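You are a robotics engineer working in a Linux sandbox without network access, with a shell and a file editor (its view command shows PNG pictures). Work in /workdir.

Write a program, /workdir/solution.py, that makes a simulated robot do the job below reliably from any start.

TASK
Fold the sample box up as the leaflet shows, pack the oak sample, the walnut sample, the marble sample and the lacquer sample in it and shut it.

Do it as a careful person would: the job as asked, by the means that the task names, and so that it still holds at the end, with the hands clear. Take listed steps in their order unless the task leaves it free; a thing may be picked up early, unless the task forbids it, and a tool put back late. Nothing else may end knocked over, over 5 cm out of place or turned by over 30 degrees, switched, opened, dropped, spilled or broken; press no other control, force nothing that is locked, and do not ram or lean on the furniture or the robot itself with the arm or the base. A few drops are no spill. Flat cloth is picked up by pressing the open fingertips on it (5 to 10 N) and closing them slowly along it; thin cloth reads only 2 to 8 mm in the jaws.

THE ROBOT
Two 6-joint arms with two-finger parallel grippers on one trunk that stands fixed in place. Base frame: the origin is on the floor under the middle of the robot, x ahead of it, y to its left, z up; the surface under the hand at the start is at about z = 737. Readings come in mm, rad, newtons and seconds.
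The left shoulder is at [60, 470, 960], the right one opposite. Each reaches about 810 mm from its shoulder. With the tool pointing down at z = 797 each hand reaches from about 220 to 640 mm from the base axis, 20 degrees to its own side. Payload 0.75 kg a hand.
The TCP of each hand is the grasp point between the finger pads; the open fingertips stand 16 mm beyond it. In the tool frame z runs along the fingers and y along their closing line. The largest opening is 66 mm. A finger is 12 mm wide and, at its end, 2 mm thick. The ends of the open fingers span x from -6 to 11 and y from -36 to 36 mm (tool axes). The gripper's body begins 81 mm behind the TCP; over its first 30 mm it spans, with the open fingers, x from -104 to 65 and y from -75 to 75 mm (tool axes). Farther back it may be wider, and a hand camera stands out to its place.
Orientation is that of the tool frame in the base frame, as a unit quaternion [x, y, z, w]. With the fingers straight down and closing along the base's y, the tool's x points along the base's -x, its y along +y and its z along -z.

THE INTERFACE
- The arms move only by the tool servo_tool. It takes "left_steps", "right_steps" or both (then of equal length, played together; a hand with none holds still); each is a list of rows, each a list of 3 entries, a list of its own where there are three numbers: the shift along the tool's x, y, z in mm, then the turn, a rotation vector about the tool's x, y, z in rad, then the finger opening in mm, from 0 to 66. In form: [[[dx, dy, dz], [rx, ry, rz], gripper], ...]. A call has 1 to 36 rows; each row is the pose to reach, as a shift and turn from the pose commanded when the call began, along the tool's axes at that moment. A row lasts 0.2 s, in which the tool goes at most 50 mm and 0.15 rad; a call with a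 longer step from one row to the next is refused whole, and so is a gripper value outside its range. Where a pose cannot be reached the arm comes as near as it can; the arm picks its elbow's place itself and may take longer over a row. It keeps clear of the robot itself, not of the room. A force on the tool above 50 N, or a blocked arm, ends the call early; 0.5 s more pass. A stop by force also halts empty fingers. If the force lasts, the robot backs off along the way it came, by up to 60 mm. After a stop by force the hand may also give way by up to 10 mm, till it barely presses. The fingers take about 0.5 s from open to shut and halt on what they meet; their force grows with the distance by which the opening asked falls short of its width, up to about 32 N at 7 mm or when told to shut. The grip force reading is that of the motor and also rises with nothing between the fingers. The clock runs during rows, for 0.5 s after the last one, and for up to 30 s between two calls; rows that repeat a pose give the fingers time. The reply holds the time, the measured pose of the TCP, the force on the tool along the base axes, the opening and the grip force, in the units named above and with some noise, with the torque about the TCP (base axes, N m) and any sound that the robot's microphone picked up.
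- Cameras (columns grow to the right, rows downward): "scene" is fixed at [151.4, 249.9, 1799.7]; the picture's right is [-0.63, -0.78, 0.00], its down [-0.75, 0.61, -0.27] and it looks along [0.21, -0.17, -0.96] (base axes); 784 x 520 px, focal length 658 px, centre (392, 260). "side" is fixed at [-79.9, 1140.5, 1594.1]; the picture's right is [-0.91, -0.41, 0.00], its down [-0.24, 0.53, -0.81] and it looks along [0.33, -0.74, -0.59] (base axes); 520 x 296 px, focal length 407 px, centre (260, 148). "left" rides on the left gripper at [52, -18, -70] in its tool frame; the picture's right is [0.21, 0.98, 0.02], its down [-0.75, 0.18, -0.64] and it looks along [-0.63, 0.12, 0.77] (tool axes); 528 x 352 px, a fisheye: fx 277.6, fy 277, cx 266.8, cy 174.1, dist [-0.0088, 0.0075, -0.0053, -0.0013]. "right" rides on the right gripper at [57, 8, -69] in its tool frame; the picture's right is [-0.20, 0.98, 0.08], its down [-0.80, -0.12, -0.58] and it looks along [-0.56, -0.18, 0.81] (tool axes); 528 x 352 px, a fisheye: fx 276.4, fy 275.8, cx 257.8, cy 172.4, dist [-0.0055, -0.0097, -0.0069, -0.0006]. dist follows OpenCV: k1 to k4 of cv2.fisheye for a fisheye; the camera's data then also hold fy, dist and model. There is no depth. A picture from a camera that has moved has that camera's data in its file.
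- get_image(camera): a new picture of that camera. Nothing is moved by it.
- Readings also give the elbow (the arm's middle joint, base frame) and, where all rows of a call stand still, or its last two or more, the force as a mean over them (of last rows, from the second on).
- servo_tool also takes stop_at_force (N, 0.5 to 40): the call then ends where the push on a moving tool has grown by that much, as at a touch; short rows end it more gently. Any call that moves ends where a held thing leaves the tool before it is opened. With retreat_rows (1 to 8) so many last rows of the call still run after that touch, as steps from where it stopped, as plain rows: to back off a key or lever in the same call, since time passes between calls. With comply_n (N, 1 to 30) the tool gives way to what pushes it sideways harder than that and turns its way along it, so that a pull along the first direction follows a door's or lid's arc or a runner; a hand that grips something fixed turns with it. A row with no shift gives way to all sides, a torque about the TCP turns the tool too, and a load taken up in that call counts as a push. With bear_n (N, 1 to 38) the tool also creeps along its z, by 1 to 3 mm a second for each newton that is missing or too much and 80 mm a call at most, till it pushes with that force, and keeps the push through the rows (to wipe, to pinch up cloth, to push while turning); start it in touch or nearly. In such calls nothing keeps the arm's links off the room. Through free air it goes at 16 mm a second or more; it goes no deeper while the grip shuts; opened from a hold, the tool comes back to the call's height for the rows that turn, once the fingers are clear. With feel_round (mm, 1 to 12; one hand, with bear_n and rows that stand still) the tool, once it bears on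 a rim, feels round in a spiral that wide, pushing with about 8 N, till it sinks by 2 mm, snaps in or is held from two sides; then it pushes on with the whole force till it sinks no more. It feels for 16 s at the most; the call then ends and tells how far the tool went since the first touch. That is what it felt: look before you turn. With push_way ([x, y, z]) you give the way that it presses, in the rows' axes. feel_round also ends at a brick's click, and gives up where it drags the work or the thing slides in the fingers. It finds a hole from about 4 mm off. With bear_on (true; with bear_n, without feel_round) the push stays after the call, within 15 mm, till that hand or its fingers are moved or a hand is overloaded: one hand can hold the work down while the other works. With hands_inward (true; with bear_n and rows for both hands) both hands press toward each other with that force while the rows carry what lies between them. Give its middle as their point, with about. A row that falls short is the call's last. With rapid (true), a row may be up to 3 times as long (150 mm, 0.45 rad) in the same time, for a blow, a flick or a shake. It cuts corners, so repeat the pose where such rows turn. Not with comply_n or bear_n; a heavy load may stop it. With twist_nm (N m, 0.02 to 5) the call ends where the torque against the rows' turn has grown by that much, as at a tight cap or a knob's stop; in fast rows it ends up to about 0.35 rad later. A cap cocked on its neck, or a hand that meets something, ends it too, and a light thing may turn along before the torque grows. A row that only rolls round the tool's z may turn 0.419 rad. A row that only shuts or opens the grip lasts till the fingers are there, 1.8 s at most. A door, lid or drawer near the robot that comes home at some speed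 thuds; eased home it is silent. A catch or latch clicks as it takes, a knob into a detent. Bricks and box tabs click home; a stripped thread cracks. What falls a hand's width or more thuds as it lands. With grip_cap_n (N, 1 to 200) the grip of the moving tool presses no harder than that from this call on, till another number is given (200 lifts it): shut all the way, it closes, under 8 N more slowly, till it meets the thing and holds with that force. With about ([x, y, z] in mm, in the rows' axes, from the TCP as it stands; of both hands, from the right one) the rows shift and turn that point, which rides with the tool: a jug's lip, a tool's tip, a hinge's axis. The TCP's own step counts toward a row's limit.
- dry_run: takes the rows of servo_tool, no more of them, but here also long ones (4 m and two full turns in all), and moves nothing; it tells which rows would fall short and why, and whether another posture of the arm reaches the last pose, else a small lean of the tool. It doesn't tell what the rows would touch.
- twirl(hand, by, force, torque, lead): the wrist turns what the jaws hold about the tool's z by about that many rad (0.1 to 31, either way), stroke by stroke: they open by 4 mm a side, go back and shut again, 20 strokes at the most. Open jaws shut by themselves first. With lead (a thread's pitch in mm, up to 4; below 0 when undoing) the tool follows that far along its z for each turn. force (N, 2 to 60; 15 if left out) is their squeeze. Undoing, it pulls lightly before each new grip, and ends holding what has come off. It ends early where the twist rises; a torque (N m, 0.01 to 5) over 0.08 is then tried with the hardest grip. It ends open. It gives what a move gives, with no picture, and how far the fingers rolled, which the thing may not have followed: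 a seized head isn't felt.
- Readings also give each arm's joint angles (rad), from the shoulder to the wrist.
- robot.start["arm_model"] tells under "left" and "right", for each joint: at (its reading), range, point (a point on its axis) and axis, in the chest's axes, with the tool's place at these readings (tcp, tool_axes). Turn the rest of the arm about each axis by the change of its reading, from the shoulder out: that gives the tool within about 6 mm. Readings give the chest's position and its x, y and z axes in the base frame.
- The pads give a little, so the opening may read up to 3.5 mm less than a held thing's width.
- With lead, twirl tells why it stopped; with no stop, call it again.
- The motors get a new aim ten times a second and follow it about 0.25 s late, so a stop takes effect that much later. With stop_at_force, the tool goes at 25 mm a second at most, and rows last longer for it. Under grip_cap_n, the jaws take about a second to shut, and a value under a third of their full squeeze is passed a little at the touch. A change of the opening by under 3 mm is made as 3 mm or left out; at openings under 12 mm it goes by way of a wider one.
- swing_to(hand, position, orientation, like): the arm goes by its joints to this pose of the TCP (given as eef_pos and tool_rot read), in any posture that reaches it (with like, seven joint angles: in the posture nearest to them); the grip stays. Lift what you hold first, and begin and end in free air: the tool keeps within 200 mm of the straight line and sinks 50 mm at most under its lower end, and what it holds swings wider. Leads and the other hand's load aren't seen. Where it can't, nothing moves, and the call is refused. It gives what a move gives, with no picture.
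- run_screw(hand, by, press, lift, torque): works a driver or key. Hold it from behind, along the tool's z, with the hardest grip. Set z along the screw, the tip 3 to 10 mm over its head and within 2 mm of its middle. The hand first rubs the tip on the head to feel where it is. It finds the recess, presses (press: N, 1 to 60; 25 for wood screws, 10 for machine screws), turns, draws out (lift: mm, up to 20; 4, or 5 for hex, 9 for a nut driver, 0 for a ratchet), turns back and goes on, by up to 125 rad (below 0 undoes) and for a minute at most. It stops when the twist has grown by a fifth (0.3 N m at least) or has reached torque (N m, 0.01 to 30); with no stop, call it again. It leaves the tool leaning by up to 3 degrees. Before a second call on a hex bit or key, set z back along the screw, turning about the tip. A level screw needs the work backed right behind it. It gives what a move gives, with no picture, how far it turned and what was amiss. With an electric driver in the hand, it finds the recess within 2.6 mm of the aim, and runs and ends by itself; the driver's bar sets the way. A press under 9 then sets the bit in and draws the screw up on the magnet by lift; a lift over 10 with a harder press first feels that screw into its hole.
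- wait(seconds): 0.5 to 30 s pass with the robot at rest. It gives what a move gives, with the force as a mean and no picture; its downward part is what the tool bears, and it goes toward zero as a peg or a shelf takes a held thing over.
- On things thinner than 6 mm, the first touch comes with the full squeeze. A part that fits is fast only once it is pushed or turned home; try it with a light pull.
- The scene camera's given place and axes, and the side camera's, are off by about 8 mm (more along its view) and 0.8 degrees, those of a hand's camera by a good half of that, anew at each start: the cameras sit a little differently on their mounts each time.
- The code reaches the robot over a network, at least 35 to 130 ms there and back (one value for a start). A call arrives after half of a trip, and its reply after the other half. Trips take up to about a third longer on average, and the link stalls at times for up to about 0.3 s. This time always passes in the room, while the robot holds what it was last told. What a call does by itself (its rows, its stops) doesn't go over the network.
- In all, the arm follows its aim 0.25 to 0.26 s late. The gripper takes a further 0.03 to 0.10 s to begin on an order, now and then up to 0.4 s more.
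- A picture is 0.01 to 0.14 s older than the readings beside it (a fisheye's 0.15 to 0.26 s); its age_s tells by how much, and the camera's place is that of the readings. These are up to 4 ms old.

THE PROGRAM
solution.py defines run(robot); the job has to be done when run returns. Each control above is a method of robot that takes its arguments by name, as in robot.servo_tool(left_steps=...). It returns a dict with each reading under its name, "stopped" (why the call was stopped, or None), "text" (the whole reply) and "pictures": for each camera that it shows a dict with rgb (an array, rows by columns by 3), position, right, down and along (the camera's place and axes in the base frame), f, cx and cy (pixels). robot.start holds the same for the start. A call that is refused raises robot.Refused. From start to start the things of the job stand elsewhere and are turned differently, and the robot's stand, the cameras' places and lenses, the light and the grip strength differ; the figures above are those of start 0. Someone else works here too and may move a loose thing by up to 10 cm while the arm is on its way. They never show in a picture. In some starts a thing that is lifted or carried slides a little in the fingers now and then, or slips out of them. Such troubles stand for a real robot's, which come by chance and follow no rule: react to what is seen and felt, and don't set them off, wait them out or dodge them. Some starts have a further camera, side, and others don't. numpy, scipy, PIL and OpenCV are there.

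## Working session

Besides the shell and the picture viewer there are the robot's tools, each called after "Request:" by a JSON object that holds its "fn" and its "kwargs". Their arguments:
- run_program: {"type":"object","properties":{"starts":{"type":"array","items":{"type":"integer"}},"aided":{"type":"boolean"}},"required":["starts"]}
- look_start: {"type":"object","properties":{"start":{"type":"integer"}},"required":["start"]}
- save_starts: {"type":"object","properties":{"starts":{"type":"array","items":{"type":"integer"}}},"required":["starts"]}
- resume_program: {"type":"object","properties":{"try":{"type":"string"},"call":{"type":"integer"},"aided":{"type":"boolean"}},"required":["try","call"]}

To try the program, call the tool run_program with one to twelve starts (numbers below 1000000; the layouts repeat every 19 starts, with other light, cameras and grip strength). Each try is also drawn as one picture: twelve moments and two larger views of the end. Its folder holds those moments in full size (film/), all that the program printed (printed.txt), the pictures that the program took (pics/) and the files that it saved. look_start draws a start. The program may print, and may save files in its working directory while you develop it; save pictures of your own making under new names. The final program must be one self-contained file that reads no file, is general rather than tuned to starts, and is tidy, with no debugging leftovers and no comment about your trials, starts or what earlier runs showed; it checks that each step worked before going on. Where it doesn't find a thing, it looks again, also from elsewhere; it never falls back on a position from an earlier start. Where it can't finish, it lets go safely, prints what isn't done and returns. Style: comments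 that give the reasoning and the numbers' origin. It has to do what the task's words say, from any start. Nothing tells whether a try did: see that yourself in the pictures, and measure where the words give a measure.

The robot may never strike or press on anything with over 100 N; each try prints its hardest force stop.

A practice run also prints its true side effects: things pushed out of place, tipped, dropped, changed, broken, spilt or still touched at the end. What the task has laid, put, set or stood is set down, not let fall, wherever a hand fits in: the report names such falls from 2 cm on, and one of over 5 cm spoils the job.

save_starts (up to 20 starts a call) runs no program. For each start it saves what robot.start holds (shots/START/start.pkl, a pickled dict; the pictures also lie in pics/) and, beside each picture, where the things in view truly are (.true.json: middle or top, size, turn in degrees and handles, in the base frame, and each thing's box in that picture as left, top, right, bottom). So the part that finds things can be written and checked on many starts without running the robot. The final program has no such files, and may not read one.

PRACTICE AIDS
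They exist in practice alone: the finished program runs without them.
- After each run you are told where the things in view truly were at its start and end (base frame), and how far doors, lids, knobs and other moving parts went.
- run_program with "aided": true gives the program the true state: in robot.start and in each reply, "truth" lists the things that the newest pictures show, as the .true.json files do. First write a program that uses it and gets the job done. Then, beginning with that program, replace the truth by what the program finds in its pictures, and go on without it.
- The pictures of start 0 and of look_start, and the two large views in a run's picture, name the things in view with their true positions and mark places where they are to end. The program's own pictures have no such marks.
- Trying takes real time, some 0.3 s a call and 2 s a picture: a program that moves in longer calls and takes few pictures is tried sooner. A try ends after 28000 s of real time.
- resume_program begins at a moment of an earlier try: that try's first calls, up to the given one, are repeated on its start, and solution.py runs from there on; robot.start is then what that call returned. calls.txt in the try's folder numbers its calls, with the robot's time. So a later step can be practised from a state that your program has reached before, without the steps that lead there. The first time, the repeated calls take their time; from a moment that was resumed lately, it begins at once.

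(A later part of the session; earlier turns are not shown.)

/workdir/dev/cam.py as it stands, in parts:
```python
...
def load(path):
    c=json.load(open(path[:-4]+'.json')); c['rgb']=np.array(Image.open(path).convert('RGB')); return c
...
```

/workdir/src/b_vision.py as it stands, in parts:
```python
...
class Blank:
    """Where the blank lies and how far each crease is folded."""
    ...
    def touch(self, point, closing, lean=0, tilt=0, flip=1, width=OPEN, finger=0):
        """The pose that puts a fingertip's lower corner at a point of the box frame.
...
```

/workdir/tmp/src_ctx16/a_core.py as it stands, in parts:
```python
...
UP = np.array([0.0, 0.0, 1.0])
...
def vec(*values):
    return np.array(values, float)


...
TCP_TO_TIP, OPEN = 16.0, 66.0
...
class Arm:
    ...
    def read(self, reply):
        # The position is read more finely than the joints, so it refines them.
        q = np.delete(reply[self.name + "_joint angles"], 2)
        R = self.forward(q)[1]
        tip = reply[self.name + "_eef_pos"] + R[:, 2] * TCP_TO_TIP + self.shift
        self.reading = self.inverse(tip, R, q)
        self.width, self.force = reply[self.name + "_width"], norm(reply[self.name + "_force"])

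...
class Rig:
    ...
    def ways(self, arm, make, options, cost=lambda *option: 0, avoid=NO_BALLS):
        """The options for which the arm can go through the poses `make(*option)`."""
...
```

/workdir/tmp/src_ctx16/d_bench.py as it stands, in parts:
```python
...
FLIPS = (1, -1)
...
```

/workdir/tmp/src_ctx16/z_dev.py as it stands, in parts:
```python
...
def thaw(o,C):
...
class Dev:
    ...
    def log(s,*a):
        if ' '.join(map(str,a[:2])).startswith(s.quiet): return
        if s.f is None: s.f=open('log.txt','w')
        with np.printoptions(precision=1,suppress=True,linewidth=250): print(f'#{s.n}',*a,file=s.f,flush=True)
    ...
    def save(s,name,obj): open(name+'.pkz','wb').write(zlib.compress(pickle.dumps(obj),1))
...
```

```bash
cd /workdir && python3 - <<'E'
import glob,re
R=[]
for f in sorted(glob.glob('runs/1[12][0-9]_start*/log.txt')):
    if int(f[5:8])<117: continue
    L=[l for l in open(f) if re.search(r'  sample |  down |  put ',l)]
    for i,l in enumerate(L):
        if '  down ' in l and i+3<len(L) and '  put ' in L[i+1]:
            g=[re.search(r'moved (\d+) ([\d.]+)',L[j]) for j in(i-2,i-1,i+3)]
            if all(g) and L[i+3].split()[2]==L[i-1].split()[2]: R.append((float(g[0][2]),float(g[1][2]),int(g[1][1]),int(g[2][1])))
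print(len(R)); print([r for r in R if r[1]<r[0]-0.07]); print([r for r in R if r[3]>5])
E
sed -n '/===== 9/,$p' runs/125_start62/log.txt | cut -c1-150 | head -48; sed -n '/^def fold_front/,/^def lid_slope/p' src/e_fold.py
```

```text
159
[(0.96, 0.83, 2, 5), (0.94, 0.75, 2, 3), (0.96, 0.84, 2, 2), (0.95, 0.83, 5, 5), (0.95, 0.84, 6, 8), (0.96, 0.87, 5, 6), (0.97, 0.81, 2, 2), (0.92, 0.72, 8, 12), (0.97, 0.84, 2, 2), (0.96, 0.81, 0, 3), (0.94, 0.81, 3, 3), (0.86, 0.69, 9, 8), (0.9, 0.8, 0, 3), (0.93, 0.86, 3, 2), (0.95, 0.59, 5, 12)]
[(0.89, 0.9, 8, 6), (0.96, 0.94, 6, 9), (0.96, 0.95, 3, 6), (0.96, 0.96, 2, 6), (0.95, 0.84, 6, 8), (0.97, 0.91, 6, 7), (0.95, 0.95, 2, 6), (0.97, 0.92, 5, 9), (0.9, 0.87, 4, 9), (0.96, 0.87, 5, 6), (0.97, 0.96, 4, 7), (0.97, 0.96, 2, 6), (0.96, 0.91, 6, 10), (0.92, 0.72, 8, 12), (0.86, 0.69, 9, 8), (0.96, 0.96, 3, 8), (0.95, 0.59, 5, 12)]
#545 ===== 9 fold and lock the front wall t=1135
#548 plan lift the inner wall right (0, 0, -1) 24 24
#553   drop 7.2 lag -4,-3,0 push 0,0,-21 w64.0 F33 err -1,0,1,0 
#555   tipped -1.7 G8 lag -3,-1,0 push 0,0,-21 w53.9 F28 err -1,0,1,0 
#556   tipped -3.7 G7 lag -3,-3,0 push 0,0,-21 w53.5 F15 err -2,0,2,0 tilt1 
#557   tipped -2.7 G7 lag -2,-2,-1 push 0,4,-21 w53.5 F31 err -2,-1,1,0 
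#558   tipped -2.5 G7 lag -2,-2,-1 push 0,4,-21 w53.5 F33 err -2,-1,1,0 
#559   tipped 18.0 G8 lag -1,0,0 push 0,4,-21 w52.8 F31 err -5,-4,1,-1 WT=11 IW=11
#560   tipped 38.0 G7 lag 0,0,0 push 0,4,-21 w51.1 F35 err -6,-8,1,-1 WT=16 IW=30
#567   look 0.98 [406.  -6.] 8 err -1,2,1,0 WT=2 IW=13
#568 held fold the front wall (48, -10, -1) 28 ((0, 40, 2), 0, 0, -1, 66.0) 22 28 False
#578   look 0.95 [406.  -6.] 8 err -1,2,1,0 
#584   up lag 2,-1,3 push 0,0,0 w61.9 F11 err -3,2,1,-1 FW=78 WT=16 IW=42 LFE=87
#587   curl lag 2,0,2 push 0,0,-5 w61.9 F11 err -3,2,1,-1 FW=84 IW=50
#590   curl lag 2,0,1 push 0,0,-3 w62.3 F10 err -3,2,1,-1 IW=75
#591   curl lag 3,1,2 push 0,0,-4 w54.9 F7 err -3,2,1,-1 FW=80 WT=18 IW=81
#593 !! servo_tool stopped in row 1 (right hand): the held thing left the tool; the commanded pose is now the measured one
#595   curl lag 3,2,7 push 0,0,-8 w47.6 F5 err -3,2,1,-1 WT=15 IW=90
#600   curl lag 2,4,4 push 0,0,-6 w40.2 F13 err -3,4,1,-1 FW=84 WT=13 IW=107 RS=85 LS=85 LFE=89
#601 !! servo_tool stopped in row 1 (right hand): the held thing left the tool; the commanded pose is now the measured one
#603   curl lag -2,1,-3 push 0,0,-3 w29.4 F12 err 0,5,1,-1 FW=90 WT=16 IW=128 RFE=90
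#605   curl lag -2,1,-2 push 0,0,-3 w21.0 F12 err 0,5,1,-1 WT=31
#607   curl lag -1,1,-3 push 0,0,-3 w11.5 F13 err 1,5,1,-2 tilt2 WT=50 IW=124 RS=87 LS=87
#608   pinch lag -1,0,-3 push 0,0,-3 w8.0 F14 err 1,5,1,-1 tilt2 WT=57
#610 !! dry_run left hand would fall short: row 12, 13 (row 12: the arm would meet the other arm; short by 41.0 mm and 0.105 rad; another posture of t
#611 !! dry_run left hand would fall short: row 15 (row 15: the arm would meet the other arm; short by 6.0 mm and 0.017 rad; another posture of the ar
#612 !! dry_run left hand would fall short: row 17, 18, 19, 20, 21 (row 17: the arm would meet the other arm; short by 9.0 mm and 0.017 rad; another p
#618   thumb (20, 26, 1) lag -1,1,1 push 0,0,0 w0.0 F4 err 1,3,1,-1 tilt1 IW=121
#622   thumb lag -2,2,-2 push 0,0,-39 w0.0 F39 err 0,3,1,-1 WT=59
#623 !! servo_tool heard: click, click
#623   rock 14 L20 lag -1,6,-1 push 0,0,-10 w12.2 F15 err 1,3,1,-1 WT=79 IW=101
#624   thumb lag 1,19,-30 push 0,0,-39 w0.0 F21 err 1,3,1,-1 
#625 !! servo_tool heard: click, click
#625   rock 18 L20 lag -2,6,-3 push 0,0,-10 w15.0 F10 err 1,3,1,0 WT=83 IW=98
#626   thumb lag 2,20,-32 push 0,0,-39 w0.0 F21 err 2,3,1,0 
#629 !! dry_run left hand would fall short: row 1, 2, 3, 4, 5, 6, 7, 8, 9, 10, 11, 12, 13 (row 1: the arm would meet the other arm; short by 40.0 mm a
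#634 !! servo_tool left hand out of reach, approached as far as the arm can: row 1 (row 1: the arm would meet the other arm; short by 12.0 mm and 0.0 
#634 SETBACK the left arm was stopped: out of reach
#636 !! dry_run left hand would fall short: row 1, 2, 3, 4, 5, 6, 7, 8, 9, 10, 11, 12, 13 (row 1: the arm would meet the other arm; short by 43.0 mm a
#640 !! dry_run left hand would fall short: row 1, 2, 3, 4, 5 (row 1: the arm would meet the other arm; short by 21.0 mm and 0.0 rad; another posture 
#641 !! servo_tool left hand out of reach, approached as far as the arm can: row 1 (row 1: the arm would meet the other arm; short by 15.0 mm and 0.01
#657   look 0.94 [386. -11.] 9 err -1,2,1,0 WT=81(est 3) IW=98(est 9)
#658 held fold the front wall (35, 0, -1) 32 ((0, 40, 2), 0, 15, 1, 66.0) 16 26 False
#668   look 0.81 [388. -13.] 9 err 0,1,1,0 WT=81(est 3) IW=98(est 9)
#672   up lag -1,0,1 push 0,0,0 w61.9 F10 err 0,2,1,0 
#674   curl lag -2,-1,-4 push 0,0,-3 w61.9 F10 err 0,2,1,0 
#677   curl lag -2,-1,-3 push 0,0,-3 w61.9 F10 err 0,2,1,0 
#678   curl lag -2,-1,-4 push 0,0,-3 w53.9 F4 err 0,2,1,0 
def fold_front(bench):
    """Leaflet, steps 4 and 5: raise the front wall, roll it over the ears and lock it.

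    The back of one finger pushes the strip up and over. Then the other finger backs
    the wall, and the jaws close the inner wall on it.
    """
    blank, rig, arm = bench.blank, bench.rig, bench.rig.right
    creases = ("front wall", "wall top", "inner wall")
    if blank.angle["wall top"] > 70:  # it has clicked home already
        return
    pry(bench, arm, "inner wall", 46.5, (0,), 12)

    def make(x, lean, flip):
        # The strip may start half folded. The fingertip leads it once it slopes by less than
        # 36 degrees, and keeps the wall short of upright, or that would wedge between the sides.
        wall_now, curl_now = blank.angle["front wall"], max(sum(map(blank.angle.get, creases[1:])), 25)
        path = [(0, curl_now - 18, 54, -40, 0), (0, curl_now - 10, 37, -40, 0)] + [
            (wall, max(curl, curl_now), along, tilt, width) for wall, curl, along, tilt, width in (
                (10, 32, 33, -40, 20), (25, 38, 32, -38, 50), (40, 44, 32, -36, 62), (57, 48, 32, -36, 62),
                (72, 52, 33, -36, 62), (84, 55, 35, -36, 62), (86, 72, 37, -36, 62), (84, 95, 37, -36, 62))]
        rising = [blank.touch(front_strip(max(wall, wall_now), curl, along, 3), -90, lean, tilt, flip, width, -1)
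                  for wall, curl, along, tilt, width in path]
        if curl_now > 95:  # a push on the inner wall would only curl it more: push the wall itself
            rising = [blank.touch(front_strip(wall, 0, -27, 1.5), -90, lean, -40, flip, OPEN, 1)
                      for wall in np.linspace(wall_now - 10, 80, len(path))]
        closing = [straddle(blank, front_strip(89 - short, max(curl, curl_now), 37, 1.5) + (0, -1, 3),
                            vec(0, -88 - short, 19.5), lean, flip)
                   for curl, short in ((105, 7), (120, 7), (135, 7), (150, 6), (165, 4), (180, 2))]
        # It works off the middle, to leave room for the other hand on the wall.
        return [shifted(pose, level(blank.yaw) * x) for pose in (*rising, *closing, rocked(blank, closing[-1], 18))]

    def press(lean, tilt, flip):
        R = rot_z(blank.yaw) @ hand_axes(0, lean, tilt, flip)
        return [Pose(blank.to_base((-60, -82.5, z)) - back * R[:, 2], R, 0)  # the soft arm is commanded to the last
                for z, back in ((62, 25), (62, 0), (53, 0), (25, 0))]

    bench.rest(arm)
    presses = rig.ways(rig.left, press, product((12, 20, 28), (20, 26, 34, 42), FLIPS),
                       lambda lean, tilt, flip: 0.5 * abs(lean - 18) + 0.5 * abs(tilt - 26))
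    ways, thumbs = [], {}
    for way in rig.ways(arm, make, product((35, 48, 60), LEANS, FLIPS), lambda x, lean, flip: 0.4 * x + 0.6 * abs(lean),
                        sample_balls(bench.samples.values())):
        # The other hand holds the floor down for the first 13 poses, comes to the wall
        # at the last but one and presses on it at the last.
        balls = np.split(way.balls, len(way.poses))
        beside = [thumb for thumb in presses if rig.apart(arm, balls[-2], thumb.balls) > 0
                  and rig.apart(arm, balls[-1], np.split(thumb.balls, 2)[1]) > -4]
        if beside:
            thumbs[way.option] = rig.best(beside, "press on the front wall")
            ways.append(way._replace(balls=np.vstack(balls[:13]), cost=way.cost + thumbs[way.option].cost))
    way = bench.held("fold the front wall", ways, on_card(40, 65, 110), [-110])
    DEV.mark(bench, 9, "front")  # DEV
    bench.reach(way, -55 * way.poses[0].R[:, 2])
    bench.expect(dict(zip(creases, (65, 25, 80))))
    rig.clicks = 0
    rig.move(arm, way.poses[1:8], step=6, touching=True, grip_cap_n=200)
    DEV.state(bench, "up", arm)  # DEV
    # The ears are in the way till they have been pressed down. The jaws must wait for that,
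    # or the fingertip would slide up to the crease, where it has no leverage.
    arm.push = -6 * UP
    for pose in way.poses[8:-1]:
        if pose is way.poses[-5]:
            bench.rest(bench.holder)
        for part in between(arm.goal, [pose], 6, 0.1):
            rig.move(arm, [part])
            arm.push = -UP * np.interp(arm.pose.p[2] - part.p[2], [0, 6, 14], [3, 7, 22])
        DEV.state(bench, "curl", arm)  # DEV
    rig.move(arm, [opened(arm.goal, 0)], dwell=3)
    DEV.state(bench, "pinch", arm)  # DEV
    if arm.width > 13:  # the tabs have jammed on the floor; tipping the wall out lifts them
        upright, arm.push = arm.goal, -3 * UP
        for pose in (swung(upright, blank.to_base((0, -88, 0)), tipped(blank.yaw - 90, 14)), upright):
            rig.move(arm, [pose], turn=0.05, dwell=3)
            DEV.state(bench, "unjam", arm)  # DEV
    if 5 < arm.width < 21:
        lock_front(bench, thumbs[way.option])
    if not rig.clicks:
        arm.push = np.zeros(3)
        rig.move(arm, way.poses[-4:8:-1], step=6, touching=True)
    bench.leave(arm, UP * 65)
    bench.look(arm, -60)
    if not rig.clicks:
        raise Setback("the front wall's tabs did not click home")
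    check(bench, "front wall", 80, 100)


def rocked(blank, pose, angle):
    """Shut jaws on the front wall, tipped inward about its top."""
    return swung(opened(pose, 0), blank.to_base((0, -88, 49)), tipped(blank.yaw + 90, angle))


def lock_front(bench, thumb):
    """Get the pinched inner wall's tabs down into their slots, which takes some 30 N.

    The left fingertips press on the wall's top, and rocking the right jaws drags it down.
    """
    blank, rig, arm = bench.blank, bench.rig, bench.rig.right
    pinched = arm.pose
    blank.place = blank.to_base((0, blank.to_box(pinched.p)[1] - pinched.width / 2 + 87.5, 0))  # it follows the jaws
    blank.angle.update({"front wall": 90, "wall top": 57, "inner wall": 123})
    thumb = thumb._replace(poses=thumb.make(*thumb.option)[1:])
    bench.reach(thumb, -25 * thumb.poses[0].R[:, 2])
    rig.move(thumb.arm, thumb.poses[1:2], step=3, touching=True)
    DEV.state(bench, f"thumb {thumb.option}", thumb.arm)  # DEV
    rig.bear_down(thumb.arm, 38)
    DEV.state(bench, "thumb", thumb.arm)  # DEV
    arm.push = -10 * UP
    # Rocking back, the jaws slip and get a tighter hold.
    for back, forth in ((0, 14), (-4, 18), (-4, 18), (-4, 22), (-4, 18)):
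        locked = rig.clicks > 1
        rig.move(arm, [rocked(blank, pinched, back), rocked(blank, pinched, forth)], turn=0.035, dwell=3)
        DEV.state(bench, f"rock {forth} L{thumb.arm.force:.0f}", arm)  # DEV
        rig.wait(SET_TIME)
        DEV.state(bench, "thumb", thumb.arm)  # DEV
        if rig.clicks:
            blank.angle.update({panel: 89.5 for panel in PANELS if re.search("side|front|top|inner", panel)})
            bench.unsure = {}
        if locked:  # the stroke after the click takes the tabs fully home
            break
    # The rocked hand's forearm hangs over the other hand, so it goes upright first.
    arm.push = np.zeros(3)
    rig.move(arm, [opened(arm.goal, 30), opened(pinched, 30)], dwell=2, touching=True)
    bench.leave(thumb.arm, 9 * UP - 25 * thumb.arm.goal.R[:, 2])
    bench.rest(thumb.arm)


def lid_slope(blank):
```

```bash
cd /workdir && sed -n '/    def look(self/,$p' src/d_bench.py; grep -n "clicks" src/*.py | cut -c1-140; grep -E "SETBACK|marble|!!" runs/125_start73/log.txt | cut -c1-170 | head -20
```

```text
    def look(self, arm, y, z=20, spread=80, height=240, overview=False):
        """Measure the box from two places over a point on its middle line."""
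        self.last_look = arm, y, z, spread, height
        eyes = [self.blank.to_base((x, y + aside * arm.side, z + height))
                for x, aside in ((-spread, -30), (spread, 70))]
        eyes.sort(key=lambda eye: norm(eye - arm.goal.p))
        views = [self.view_from(arm, eye, self.blank.to_base((0, y, z))) for eye in eyes]
        if overview:
            views += [self.view_from(arm, self.blank.to_base((x, 70, 300)), self.blank.to_base((0, 120, 0)))
                      for x in (70, -70)]
        DEV.before(self, views)  # DEV
        found = self.blank.folded({})
        share = track(views, found, self.unsure, self.table)
        guesses = []
        if share < 0.88:  # it may have been shifted
            guesses = [self.blank.slid(level(angle) * 28, 0, UP) for angle in range(0, 360, 60)]
        if share < 0.65:
            guesses.append(self.blank.folded({}))
            search_blank(views + [self.picture()], guesses[-1], self.blank.yaw + np.arange(-60, 61, 4))
        to_beat = max(share + 0.07, 0.68)
        for guess in guesses:
            matched = track(views, guess, self.unsure, self.table)
            if matched > to_beat:
                found, share, to_beat = guess, matched, matched
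        DEV.after(found, share)  # DEV
        if share < 0.5:
            raise Setback("the box was not recognised")
        self.blank.place, self.blank.yaw, self.blank.angle = found.place, found.yaw, found.angle
        self.last_unsure, self.unsure = self.unsure or self.last_unsure, {}

    def look_again(self):
        """Repeat the last look with more views, as it may have mistaken a fold for a shift."""
        self.unsure = self.unsure or self.last_unsure
        self.look(*self.last_look, overview=True)

    def rest(self, arm):
        """Take a hand out of the other's way and out of the scene camera's sight."""
        if arm is self.holder:
            self.release()

        def make(y, z):
            return [Pose(vec(290, y * arm.side, z), hand_axes(90), OPEN)]

        way = self.rig.best(self.rig.ways(arm, make, product((380, 480), (960, 1040)),
                                          lambda y, z: 0.02 * (y + z), self.things()), "rest")
        if norm(arm.goal.p - way.poses[0].p) > 20:
            self.rig.travel(arm, way.poses[0], way.q, self.things())

    def reach(self, way, offset):
        """Travel to a place `offset` from a way's first pose, then go straight to that."""
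        arm, first = way.arm, way.poses[0]
        self.rig.travel(arm, arm.drawn_in(shifted(first, offset)), way.q, self.things())
        self.rig.move(arm, [first], step=15)
        self.rig.settle(arm)

    def skim(self, arm, poses):
        """Feel for the table at the first pose, then go on just above it.

        The fingertips are grippy, so one that drags on the table jams and has to be raised.
        """
        arm.push = -12 * UP
        self.rig.move(arm, poses[:1], dwell=1)
        arm.push, height = np.zeros(3), arm.pose.p[2] - arm.goal.p[2] + 0.6
        trim, last = -0.6, poses[0]
        for pose in between(arm.goal, poses[1:], 12, 0.1):
            for _ in range(4):
                self.rig.move(arm, [shifted(pose, UP * (height + trim))], step=6, turn=0.04, touching=True)
                lag = arm.pose.p - pose.p
                trim = np.clip(trim - 0.6 * (lag[2] - height), -4, 4)
                if norm(lag[:2]) < 5.5:
                    break
                height += 0.3
                self.rig.move(arm, [shifted(last, UP * (height + trim + 3)), shifted(last, UP * (height + trim))],
                              touching=True)
            else:
                return
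            last = pose

    def drag(self, arm, poses):
        """Come down on card at the first pose, then go on with a light pressure on it.

        An arm that lags also presses harder, so the lag is turned into a push ahead.
        """
        self.rig.move(arm, poses[:1], step=5, touching=True)
        arm.push = -8 * UP
        self.rig.move(arm, poses[:1])
        height = arm.pose.p[2] - arm.goal.p[2]
        for pose in between(arm.goal, poses[1:], 15, 0.1):
            lag = np.inf
            while lag > 9:
                self.rig.move(arm, [shifted(pose, UP * height)], step=6)
                short = (pose.p - arm.pose.p) * [1, 1, 0]
                lag = norm(short)
                arm.push = arm.push + 0.25 * short * (lag > 4.5)
                if norm(arm.push[:2]) > 14:
                    arm.push = np.zeros(3)
                    self.rig.move(arm, [shifted(arm.goal, -short)], touching=True)
                    return

    def leave(self, arm, offset):
        arm.push = np.zeros(3)
        self.rig.move(arm, [arm.drawn_in(shifted(arm.goal, offset))], step=12, touching=True)

    def release(self):
        if self.holder:
            arm, self.holder = self.holder, None
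            self.leave(arm, UP * (self.blank.place[2] + 80 - arm.goal.p[2]))

    def alone(self, purpose, ways):
        """Choose among the ways of a one-handed step, with the other hand at rest."""
        if self.holder:
            self.let_go()
        if ways:
            arm = max(ways, key=lambda way: self.rig.merit(way, way.margin)).arm
            self.rest(self.rig.other(arm))
            ways = [way for way in ways if way.arm is arm]
        return self.rig.best(ways, purpose)

    def holds(self, arm, spots):
        """Ways to press both fingertips on one of some spots of the box frame, the first ones best."""
        def make(spot, closing, lean, flip, width):
            pose = self.blank.touch(vec(*spot), closing, lean * arm.side, 0, flip, width)
            return [shifted(pose, UP * 10), pose]

        return self.rig.ways(
            arm, make, product(spots, (0, 30 * arm.side), (0, 15, 28, 40, 50), FLIPS, (OPEN, 24)),
            lambda spot, closing, lean, flip, width: 3 * spots.index(spot) + 0.05 * lean - 0.1 * width,
            self.things()[norm(self.things()[:, :3] - self.blank.to_base(WALL_TOP)) > 60]
            if WALL_TOP in spots else self.things())

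    def held(self, purpose, ways, spots, look_at):
        """Choose a way and a hold that keep clear of each other, and hold the box down.

        Returns the way as it is after a look at the box in that hold.
        """
        rig = self.rig
        holder = rig.other(rig.best(ways, purpose).arm)
        holds = self.holds(holder, spots)
        if not holds:
            raise OutOfReach(f"no hand reaches to hold the box to {purpose}")

        def in_place(hold):
            return (self.holder is holder and norm(hold.poses[1].p - holder.goal.p) < 12
                    and abs(hold.q - holder.goal_q).max() < 0.12 and hold.poses[1].width == holder.goal.width)

        def room(way, hold):
            return min(way.margin, hold.margin + 10, rig.apart(way.arm, way.balls, hold.balls) + 10)

        way, hold = max(product(ways, holds), key=lambda pair: (
            rig.merit(pair[0], room(*pair)) - pair[1].cost + 10 * in_place(pair[1])))
        DEV.log("held", purpose, way.option, round(way.margin), hold.option, round(hold.margin), round(room(way, hold)), in_place(hold))  # DEV
        if room(way, hold) < -10:
            raise OutOfReach(f"the hands are in each other's way to {purpose}")
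        if not in_place(hold):
            self.rest(way.arm)
            self.release()
            self.reach(hold, UP * (70 - hold.option[0][2]))
            self.holder, holder.push = holder, -UP * HOLD_FORCE
            rig.move(holder, hold.poses[1:])
            self.look(way.arm, *look_at)
        return way._replace(poses=way.make(*way.option))

    def withdraw(self, arm):
        if arm is not self.holder and (arm.goal.p[2] < self.blank.place[2] + 60
                                       or gap(arm.balls(arm.q, arm.width), self.things()) < 15):
            arm.push = np.zeros(3)
            self.rig.move(arm, [opened(shifted(arm.pose, UP * 4), arm.goal.width)], touching=True)
            self.rig.move(arm, [opened(arm.goal, arm.width + 20)], dwell=2, touching=True, grip_cap_n=200)
            self.leave(arm, 20 * UP - 50 * arm.goal.R[:, 2])
        self.rest(arm)

    def let_go(self):
        """Free both hands from whatever they touch: the holding one last, unless it is in the way."""
        first, last = sorted(self.rig.arms, key=lambda arm: arm is self.holder)
        try:
            self.withdraw(first)
            self.withdraw(last)
        except Setback:
            self.withdraw(last)
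            self.withdraw(first)


HOLD_FORCE = 22  # the table's friction then takes some 10 N sideways
WALL_TOP = (0, -83, 51)  # the middle of the locked front wall's top


def on_card(*ys, x=0):
    return [(x, y, 2) for y in ys]
src/a_core.py:334:        self.clicks = 0
src/a_core.py:347:        self.clicks += reply["text"].count("click")
src/e_fold.py:271:    rig.clicks = 0
src/e_fold.py:293:    if not rig.clicks:
src/e_fold.py:298:    if not rig.clicks:
src/e_fold.py:326:        locked = rig.clicks > 1
src/e_fold.py:331:        if rig.clicks:
#70 SETBACK something is in the right hand's way
#145   sample marble [298.5   6. ] moved 3 0.97 err [0.5 0. ] 0
#145 plan carry the marble sample right (36, 10, 1, 0) 16 16
#150 respot failed marble []
#150 SETBACK the marble sample has moved
#165 respot failed marble []
#169   sample marble [223.5  18. ] moved 3 0.88 err [0.5 1. ] 0
#170 plan turn the marble sample left (35, 1) 23 23
#177 respot failed marble []
#185   sample marble [216. -15.] moved 3 0.74 err [3. 1.] -1
#187   sample marble [214.5 -16.5] moved 2 0.75 err [ 1.5 -0.5] -1
#189   sample marble [214.5 -16.5] moved 0 0.74 err [ 1.5 -0.5] -1
#191   sample marble [214.5 -16.5] moved 0 0.74 err [ 1.5 -0.5] -1
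#191 SETBACK no hand can carry the marble sample
#203   sample marble [214.5 -16.5] moved 0 0.75 err [ 1.5 -0.5] -1
#203 plan turn the marble sample right (50, 1) 1 1
#204 !! servo_tool right hand out of reach, approached as far as the arm can: row 26 (row 26: the arm would meet the robot's body; short by 3.0 mm and 0.07 rad)
#204 SETBACK the right arm was stopped: out of reach
#219   sample marble [214.5 -16.5] moved 0 0.73 err [ 1.5 -0.5] -1
#219 plan turn the marble sample right (50, 1) 1 1
```

```bash
cd /workdir && grep -n "PLATFORM" src/a_core.py; sed -n '/    def room(self, balls)/,/    def travel/p' src/a_core.py; sed -n '/    def balls(self, q/,/    def [a-z_]*(self/p' src/a_core.py; sed -n '/^HAND_BALLS/,/^$/p' src/a_core.py;  sed -n '/    def touch(self/,/    def [a-z_]*(self/p' src/b_vision.py; sed -n '/^def hand_axes/,/^def /p' src/a_core.py; sed -n 20,32p runs/125_start73/log.txt | cut -c1-150; python3 -c "
from PIL import Image
import glob
a=Image.open(sorted(glob.glob('runs/125_start73/pics/16[0-9]_*.png'))[-1]);b=Image.open('runs/125_start73/pics/000_scene.png').resize((531,352))
s=Image.new('RGB',(1059,352));s.paste(a,(0,0));s.paste(b,(528,0));s.save('tmp/s.png')"
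```

```text
318:PLATFORM_X, PLATFORM_LOW, PLATFORM_HIGH = 192.0, 773.0, 833.0
455:        beyond = np.maximum([x - PLATFORM_X, np.maximum(z - PLATFORM_HIGH, PLATFORM_LOW - z)], 0)
    def room(self, balls):
        """Distance of balls from the platform, the obstacles and, fingers excepted, the table.

        The large balls keep farther from the table: the gripper's motor has corners.
        """
        x, _, z, radius = balls.T
        beyond = np.maximum([x - PLATFORM_X, np.maximum(z - PLATFORM_HIGH, PLATFORM_LOW - z)], 0)
        return min((np.hypot(*beyond) - radius).min(), gap(balls, self.obstacles),
                   (z - radius - 14 * (radius > 30))[radius > 20].min() - self.table_z)

    def ways(self, arm, make, options, cost=lambda *option: 0, avoid=NO_BALLS):
        """The options for which the arm can go through the poses `make(*option)`."""
        found = []
        for option in options:
            poses = make(*option)
            q = first = arm.posture(poses[0])
            margin, balls = np.inf, []
            for pose in poses:
                last, q = q, arm.inverse(pose.p, pose.R, q)
                # Keep off the joints' ends, the stretched elbow and the straight wrist.
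                margin = min(margin, 200 * (min(*(q - JOINT_LOW), *(JOINT_HIGH - q)) - 0.05),
                             200 * (q[2] - 0.4), 200 * (q[4] * np.sign(first[4]) - 0.15),
                             40 * (1.2 - abs(q[3] - last[3])))
                if margin < 0:
                    break
                balls.append(arm.balls(q, pose.width))
            else:
                balls = np.vstack(balls)
                # The balls are up to 10 mm larger than what they cover.
                margin = min(margin, self.room(balls) + 10, gap(balls, avoid) + 3)
                if margin > 0:
                    found.append(Way(arm, make, option, poses, first, balls, margin, cost(*option)))
        return found

    def apart(self, arm, balls, others):
        """The gap between an arm and the other: the true one, or that which the robot reckons."""
        return min(gap(balls, others), gap(balls, others + np.r_[self.other(arm).drift - arm.drift, -4]))

    def clearance(self, way):
        """The way's margin, with the other arm where it now is."""
        other = self.other(way.arm)
        return min(way.margin, self.apart(way.arm, way.balls, other.balls(other.q, other.width)) + 10)

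    @staticmethod
    def merit(way, margin):
        """Room counts up to 25 mm; beyond, what is cheap and needs little turning wins."""
        return min(margin, 25) - way.cost - 0.5 * abs(way.q - way.arm.goal_q)[3:].sum()

    def best(self, ways, purpose):
        if not ways:
            raise OutOfReach(f"no hand reaches to {purpose}")
        way = max(ways, key=lambda way: self.merit(way, self.clearance(way)))
        DEV.log("plan", purpose, way.arm.name, way.option, round(way.margin), round(self.clearance(way)))  # DEV
        return way

    def travel(self, arm, pose, near, avoid):
    def balls(self, q, width):
        """Rows of x, y, z, radius that cover the hand and the forearm."""
        _, elbow, wrist, R, _ = self.chain(q)
        hand = vec(*[(x, k * (width / 2 + y), height, radius)
                     for x, y, height, radius in FINGER_BALLS for k in (1, -1)], *BODY_BALLS)
        hand[:, 2] = WRIST_TO_TIP - hand[:, 2]
        hand[:, :3] = wrist + hand[:, :3] @ R.T
        forearm = np.full((6, 4), 55.0)
        forearm[:, :3] = wrist + np.outer(np.arange(1, 7) / 6, elbow - wrist)
        return np.vstack([hand, forearm])

    def drawn_in(self, pose):
    def touch(self, point, closing, lean=0, tilt=0, flip=1, width=OPEN, finger=0):
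        """The pose that puts a fingertip's lower corner at a point of the box frame.

        `finger` is 1 for the one on the side of the bearing `closing`, -1 for the
        other and 0 for the middle between them.
        """
        R = hand_axes(closing, lean, tilt, flip)
        corner = vec(-6 * np.sign(round(R[2, 0], 2)), finger * flip * width / 2, 0)
        return Pose(self.to_base(point - R @ corner), rot_z(self.yaw) @ R, width)

    def pinch(self, panel, point, coming_from, lean, flip, width):
def hand_axes(closing, lean=0, tilt=0, flip=1):
    """Axes of a hand that points down and closes along the bearing `closing`.

    `tilt` tips the hand's body away from that bearing, `lean` tips it sideways
    (both fingertips stay level), and `flip` = -1 turns it half round.
    """
    down = np.array([[0, flip, 0], [flip, 0, 0], [0, 0, -1.0]])
    return rot_z(closing) @ rot_y(-tilt) @ rot_x(-lean) @ down


def shifted(pose, shift):
#82 goal [404.   76.  729.3] 0
#85   sample oak [411.  -28.5] moved 2 0.96 err [ 0.  -1.5] 2
#85 plan carry the oak sample right (-24, 0, -1, -1) 32 32
#88   sample oak [412.5 -30. ] moved 2 0.92 err [ 1.5 -3. ] 2
#92   down lag 0,1,-1 push 0,0,-7 w66.0 F9 err -2,1,-2,1 
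#94   gripped lag 1,2,1 push 0,0,0 w44.1 F10 err -2,1,-2,1 
#98   put lag -1,0,0 push 0,0,0 w44.1 F12 err -2,1,-2,1 
#100   sample oak [ 590. -150.] moved 0 0.96 err [-2. -4.] 1
#102   sample lacquer [534.  -6.] moved 0 0.95 err [-1. -1.] -1
#103 plan carry the lacquer sample left (36, 10, 1, -1) 7 7
#108   sample lacquer [532.5  -1.5] moved 5 0.59 err [-2.5  3.5] -1
#114   down lag 0,-1,2 push 0,0,-7 w65.2 F19 err -2,1,-2,1 
#116   gripped lag -2,1,2 push 0,0,0 w44.7 F16 err -2,1,-2,1 Traceback (most recent call last):
  File "<string>", line 4, in <module>
    a=Image.open(sorted(glob.glob('runs/125_start73/pics/16[0-9]_*.png'))[-1]);b=Image.open('runs/125_start73/pics/000_scene.png').resize((531,352))
                 ~~~~~~~~~~~~~~~~~~~~~~~~~~~~~~~~~~~~~~~~~~~~~~~~~~~~~~~~^^^^
IndexError: list index out of range
```

View /workdir/tmp/s.png

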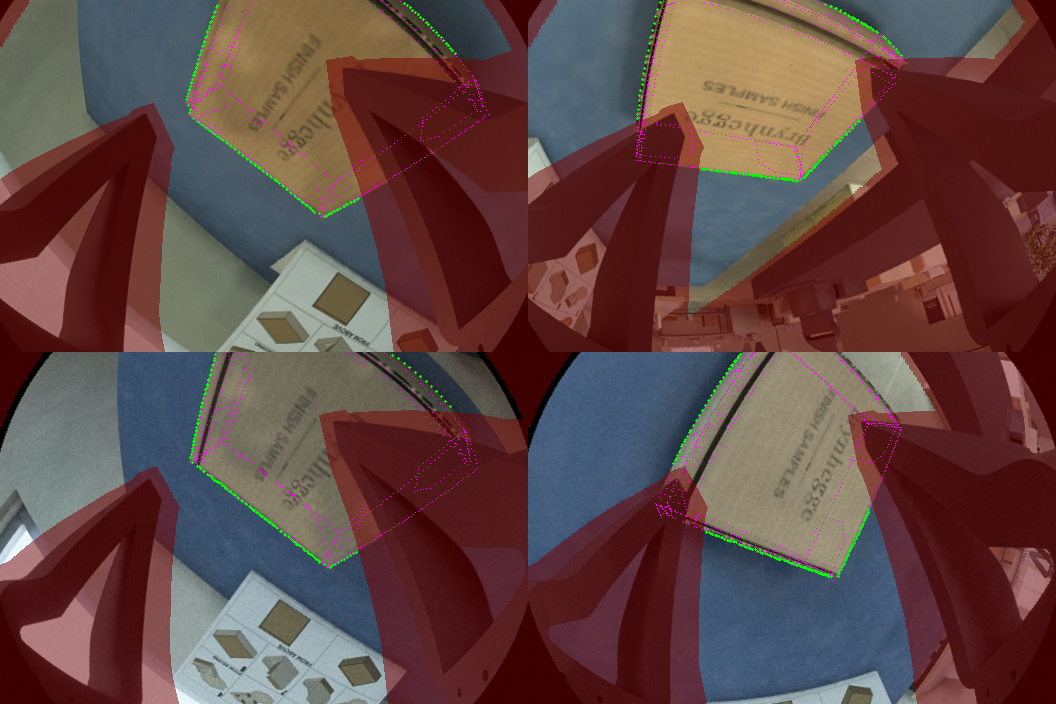

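```bash
cd /workdir && grep -l "plan turn the" runs/*/log.txt | head; for f in $(grep -l "plan turn the" runs/*/log.txt | grep -v 125_ | tail -3); do grep -B1 -A2 "plan turn the" $f | head -4 | cut -c1-120; done; grep -n "^FINGER_BALLS" -A3 src/a_core.py; grep -n "#6[0-9]\|#70" runs/125_start73/log.txt | cut -c1-150; cat > tmp/t2.py <<'E'
exec(open('/workdir/dev/load.py').read())
st,i,n,T=pickle.loads(zlib.decompress(open('runs/125_start73/state_1.pkz','rb').read())); b=thaw(st,{})
print([ (x,round(float(b.table.read(b.table.inside,vec(x,0,0))))) for x in range(160,260,20)])
def grips(p,yaw,off=(0,)):
    def make(lean,tilt,flip,o): return [Blank(p+UP*z,yaw).touch(vec(0,o,2+OPEN/2*np.radians(abs(tilt))),0,lean,tilt,flip,OPEN) for z in(35,0)]
    return max([w.margin for a in b.rig.arms for w in b.rig.ways(a,make,product((0,12,-12,24,-24,36,-36),(0,10,-10),FLIPS,off))],default=-1)
for y in(0,-250):
  for x in(195,205,215,225,235,245): print(y,x,[round(grips(vec(x,y,b.table.z),yaw)) for yaw in range(-90,90,15)],[round(grips(vec(x,y,b.table.z),yaw,(16,-16))) for yaw in range(-90,90,15)])
E
python3 tmp/t2.py; ls runs/125_start73/pics | grep -E "^1[67].*png"
```

```text
runs/125_start73/log.txt
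155:FINGER_BALLS = [(0, 2, 5, 6), (0, 5, 20, 12), (0, 10, 45, 19), (0, 12, 75, 26)]
156-BODY_BALLS = ([(0, y, 107, 27) for y in (-54, -20, 20, 54)]
157-              + [(0, 0, height, 40) for height in (145, 185, 216)]
158-              + [(58, 0, 97, 25), (-55, 0, 135, 33), (-80, 0, 135, 33)])
14:#60   sample walnut [ 540. -230.] moved 0 0.97 err [-2. -3.] 1
15:#62   sample oak [411. -27.] moved 0 0.96 err [0. 0.] 2
16:#62 plan carry the oak sample right (-24, 0, -1, -1) 31 31
17:#66   sample oak [412.5 -30. ] moved 3 0.93 err [ 1.5 -3. ] 2
18:#70 SETBACK something is in the right hand's way
[(160, -27), (180, -10), (200, 15), (220, 35), (240, 55)]
0 195 [5, -1, -1, -1, -1, -1, -1, -1, -1, -1, -1, -1] [21, 12, 4, -1, -1, -1, -1, -1, -1, -1, 4, 12]
0 205 [15, 7, -1, -1, -1, -1, -1, -1, -1, -1, -1, 7] [31, 22, 13, 3, -1, -1, -1, -1, -1, 3, 13, 22]
0 215 [25, 17, 9, 2, -1, -1, -1, -1, -1, 2, 9, 17] [40, 32, 23, 13, 2, -1, -1, -1, 2, 13, 23, 32]
0 225 [35, 26, 19, 12, 4, -1, -1, -1, 4, 12, 19, 26] [42, 40, 33, 23, 12, -1, -1, -1, 12, 23, 33, 40]
0 235 [40, 36, 29, 22, 14, 5, -1, 5, 14, 22, 29, 36] [46, 44, 40, 33, 22, 9, -1, 9, 22, 33, 40, 44]
0 245 [44, 45, 39, 32, 24, 15, 6, 15, 24, 32, 39, 45] [47, 48, 47, 40, 32, 19, 6, 19, 32, 40, 47, 48]
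-250 195 [5, -1, -1, -1, -1, -1, -1, -1, -1, -1, -1, -1] [21, 12, 4, -1, -1, -1, -1, -1, -1, -1, 4, 12]
-250 205 [15, 7, -1, -1, -1, -1, -1, -1, -1, -1, -1, 7] [31, 22, 13, 3, -1, -1, -1, -1, -1, 3, 13, 22]
-250 215 [25, 17, 9, 2, -1, -1, -1, -1, -1, 2, 9, 17] [40, 32, 23, 13, 2, -1, -1, -1, 2, 13, 23, 32]
-250 225 [35, 27, 19, 12, 4, -1, -1, -1, 4, 12, 19, 27] [42, 40, 33, 23, 12, -1, -1, -1, 12, 23, 33, 40]
-250 235 [40, 36, 29, 22, 14, 5, -1, 5, 14, 22, 29, 37] [46, 43, 40, 33, 22, 9, -1, 9, 22, 33, 40, 47]
-250 245 [44, 41, 37, 32, 24, 15, 6, 15, 24, 32, 39, 45] [48, 48, 47, 40, 32, 19, 6, 19, 32, 40, 47, 47]
174_right.png
179_right.png
```

```bash
cd /workdir && for f in runs/1[012]*/log.txt runs/09*/log.txt; do awk -v f=$f '/=====/{s=$3} /heard/{sub(/.*heard: /,""); print s, $0}' $f; done 2>/dev/null | sort | uniq -c | sort -rn | head; sed -n '/^class Rig/,/    def insist/p' src/a_core.py
```

```text
     54 9 click, click
      1 14 thud, thud
class Rig:
    """Plans and sends the motions of the two arms."""

    def __init__(self, robot):
        self.robot = robot
        self.left, self.right = self.arms = [Arm(name, robot.start) for name in ("left", "right")]
        self.obstacles = NO_BALLS  # the leaflet's stand
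        self.table_z = TABLE_Z
        self.clicks = 0

    def other(self, arm):
        return self.right if arm is self.left else self.left

    def call(self, control, **arguments):
        try:
            reply = getattr(self.robot, control)(**arguments)
        except self.robot.Refused as refusal:
            raise Setback(f"{control} was refused: {refusal}") from None
        if control not in ("get_image", "dry_run"):
            for arm in self.arms:
                arm.read(reply)
        self.clicks += reply["text"].count("click")
        DEV.reply(control, reply)  # DEV
        return reply

    def wait(self, seconds):
        self.call("wait", seconds=seconds)

    def move(self, arm, poses, step=25, turn=0.1, dwell=0, touching=False, **options):
        """Go through the poses in straight lines, then stay for `dwell` rows.

        In free air, what the arm falls short by is trimmed off its next commands.
        """
        poses = between(arm.goal, poses, step, turn)
        free = not (touching or arm.push.any())
        q, moved_from, rows = arm.goal_q, (arm.q if free else arm.goal_q.copy()), []
        for pose in poses + poses[-1:] * dwell:
            q = arm.inverse(pose.p, pose.R, q)
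            if (np.any(q - arm.offset < JOINT_LOW + 0.02) or np.any(q - arm.offset > JOINT_HIGH - 0.02)
                    or norm(arm.forward(q)[0] - pose.p) > 1):
                raise Setback(f"the {arm.name} arm does not reach {pose.p.round()}")
            moving = abs(q - moved_from) > 0.0015
            arm.heading[moving] = np.sign(q - moved_from)[moving]
            moved_from[moving] = q[moving]
            rows.append((arm.command_for(q), pose.width))
        arm.goal_q, arm.goal = q, poses[-1]
        before = arm.q
        self.send(arm, rows, 42 if free else 12, options)
        DEV.moved(arm, free)  # DEV
        if free:
            # A joint that has stayed stuck beyond its goal tells nothing.
            tells = (abs(arm.q - before) > 0.002) | ((q - arm.q) * arm.heading > 0)
            arm.trim += 0.6 * tells * np.clip(q - arm.q, -0.01, 0.01)

    def send(self, arm, rows, longest, options):
        """Send joint commands as servo rows, each within the limits for a row."""
        while rows:
            split, last = [], arm.command
            for command, width in rows:
                (p0, R0), (p1, R1) = arm.tcp(last), arm.tcp(command)
                count = int(np.ceil(max(norm(p1 - p0) / longest, norm(to_rotvec(R0.T @ R1)) / 0.135,
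                                        abs(command - last).max() / 0.16, 1) - 1e-3))
                split += [(last + (command - last) * k / count, width) for k in range(1, count + 1)]
                last = command
            reply = self.call("servo_tool", **arm.steps(split[:36]), **options)
            (arm.command, width), rows = split[:36][-1], split[36:]
            other = self.other(arm)
            if "held thing left" in reply["text"]:
                # Card that slides in the jaws ends a call too; callers check the opening.
                # A stop resets both hands' commands, so the other has to take up its push anew.
                arm.stopped()
                other.stopped()
                if other.push.any():
                    self.move(other, [other.goal])
                row = re.search(r"in row (\d+)", reply["text"])
                rows = split[(int(row.group(1)) if row else len(split[:36])) - 1:]
            elif reply["stopped"] or "out of reach" in reply["text"]:
                arm.start_over(width)
                other.stopped()
                raise Setback(f"the {arm.name} arm was stopped: {reply['stopped'] or 'out of reach'}")

    def settle(self, arm):
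        """In free air, close in on the goal until it is met to about a millimetre."""
        for _ in range(3):
            if norm(arm.pose.p - arm.goal.p) > 1.2:
                self.move(arm, [arm.goal])
        if norm(arm.pose.p - arm.goal.p) > 6:
            arm.trim[:] = 0
            raise Setback(f"something is in the {arm.name} hand's way")

    def insist(self, arm, along=None):
```

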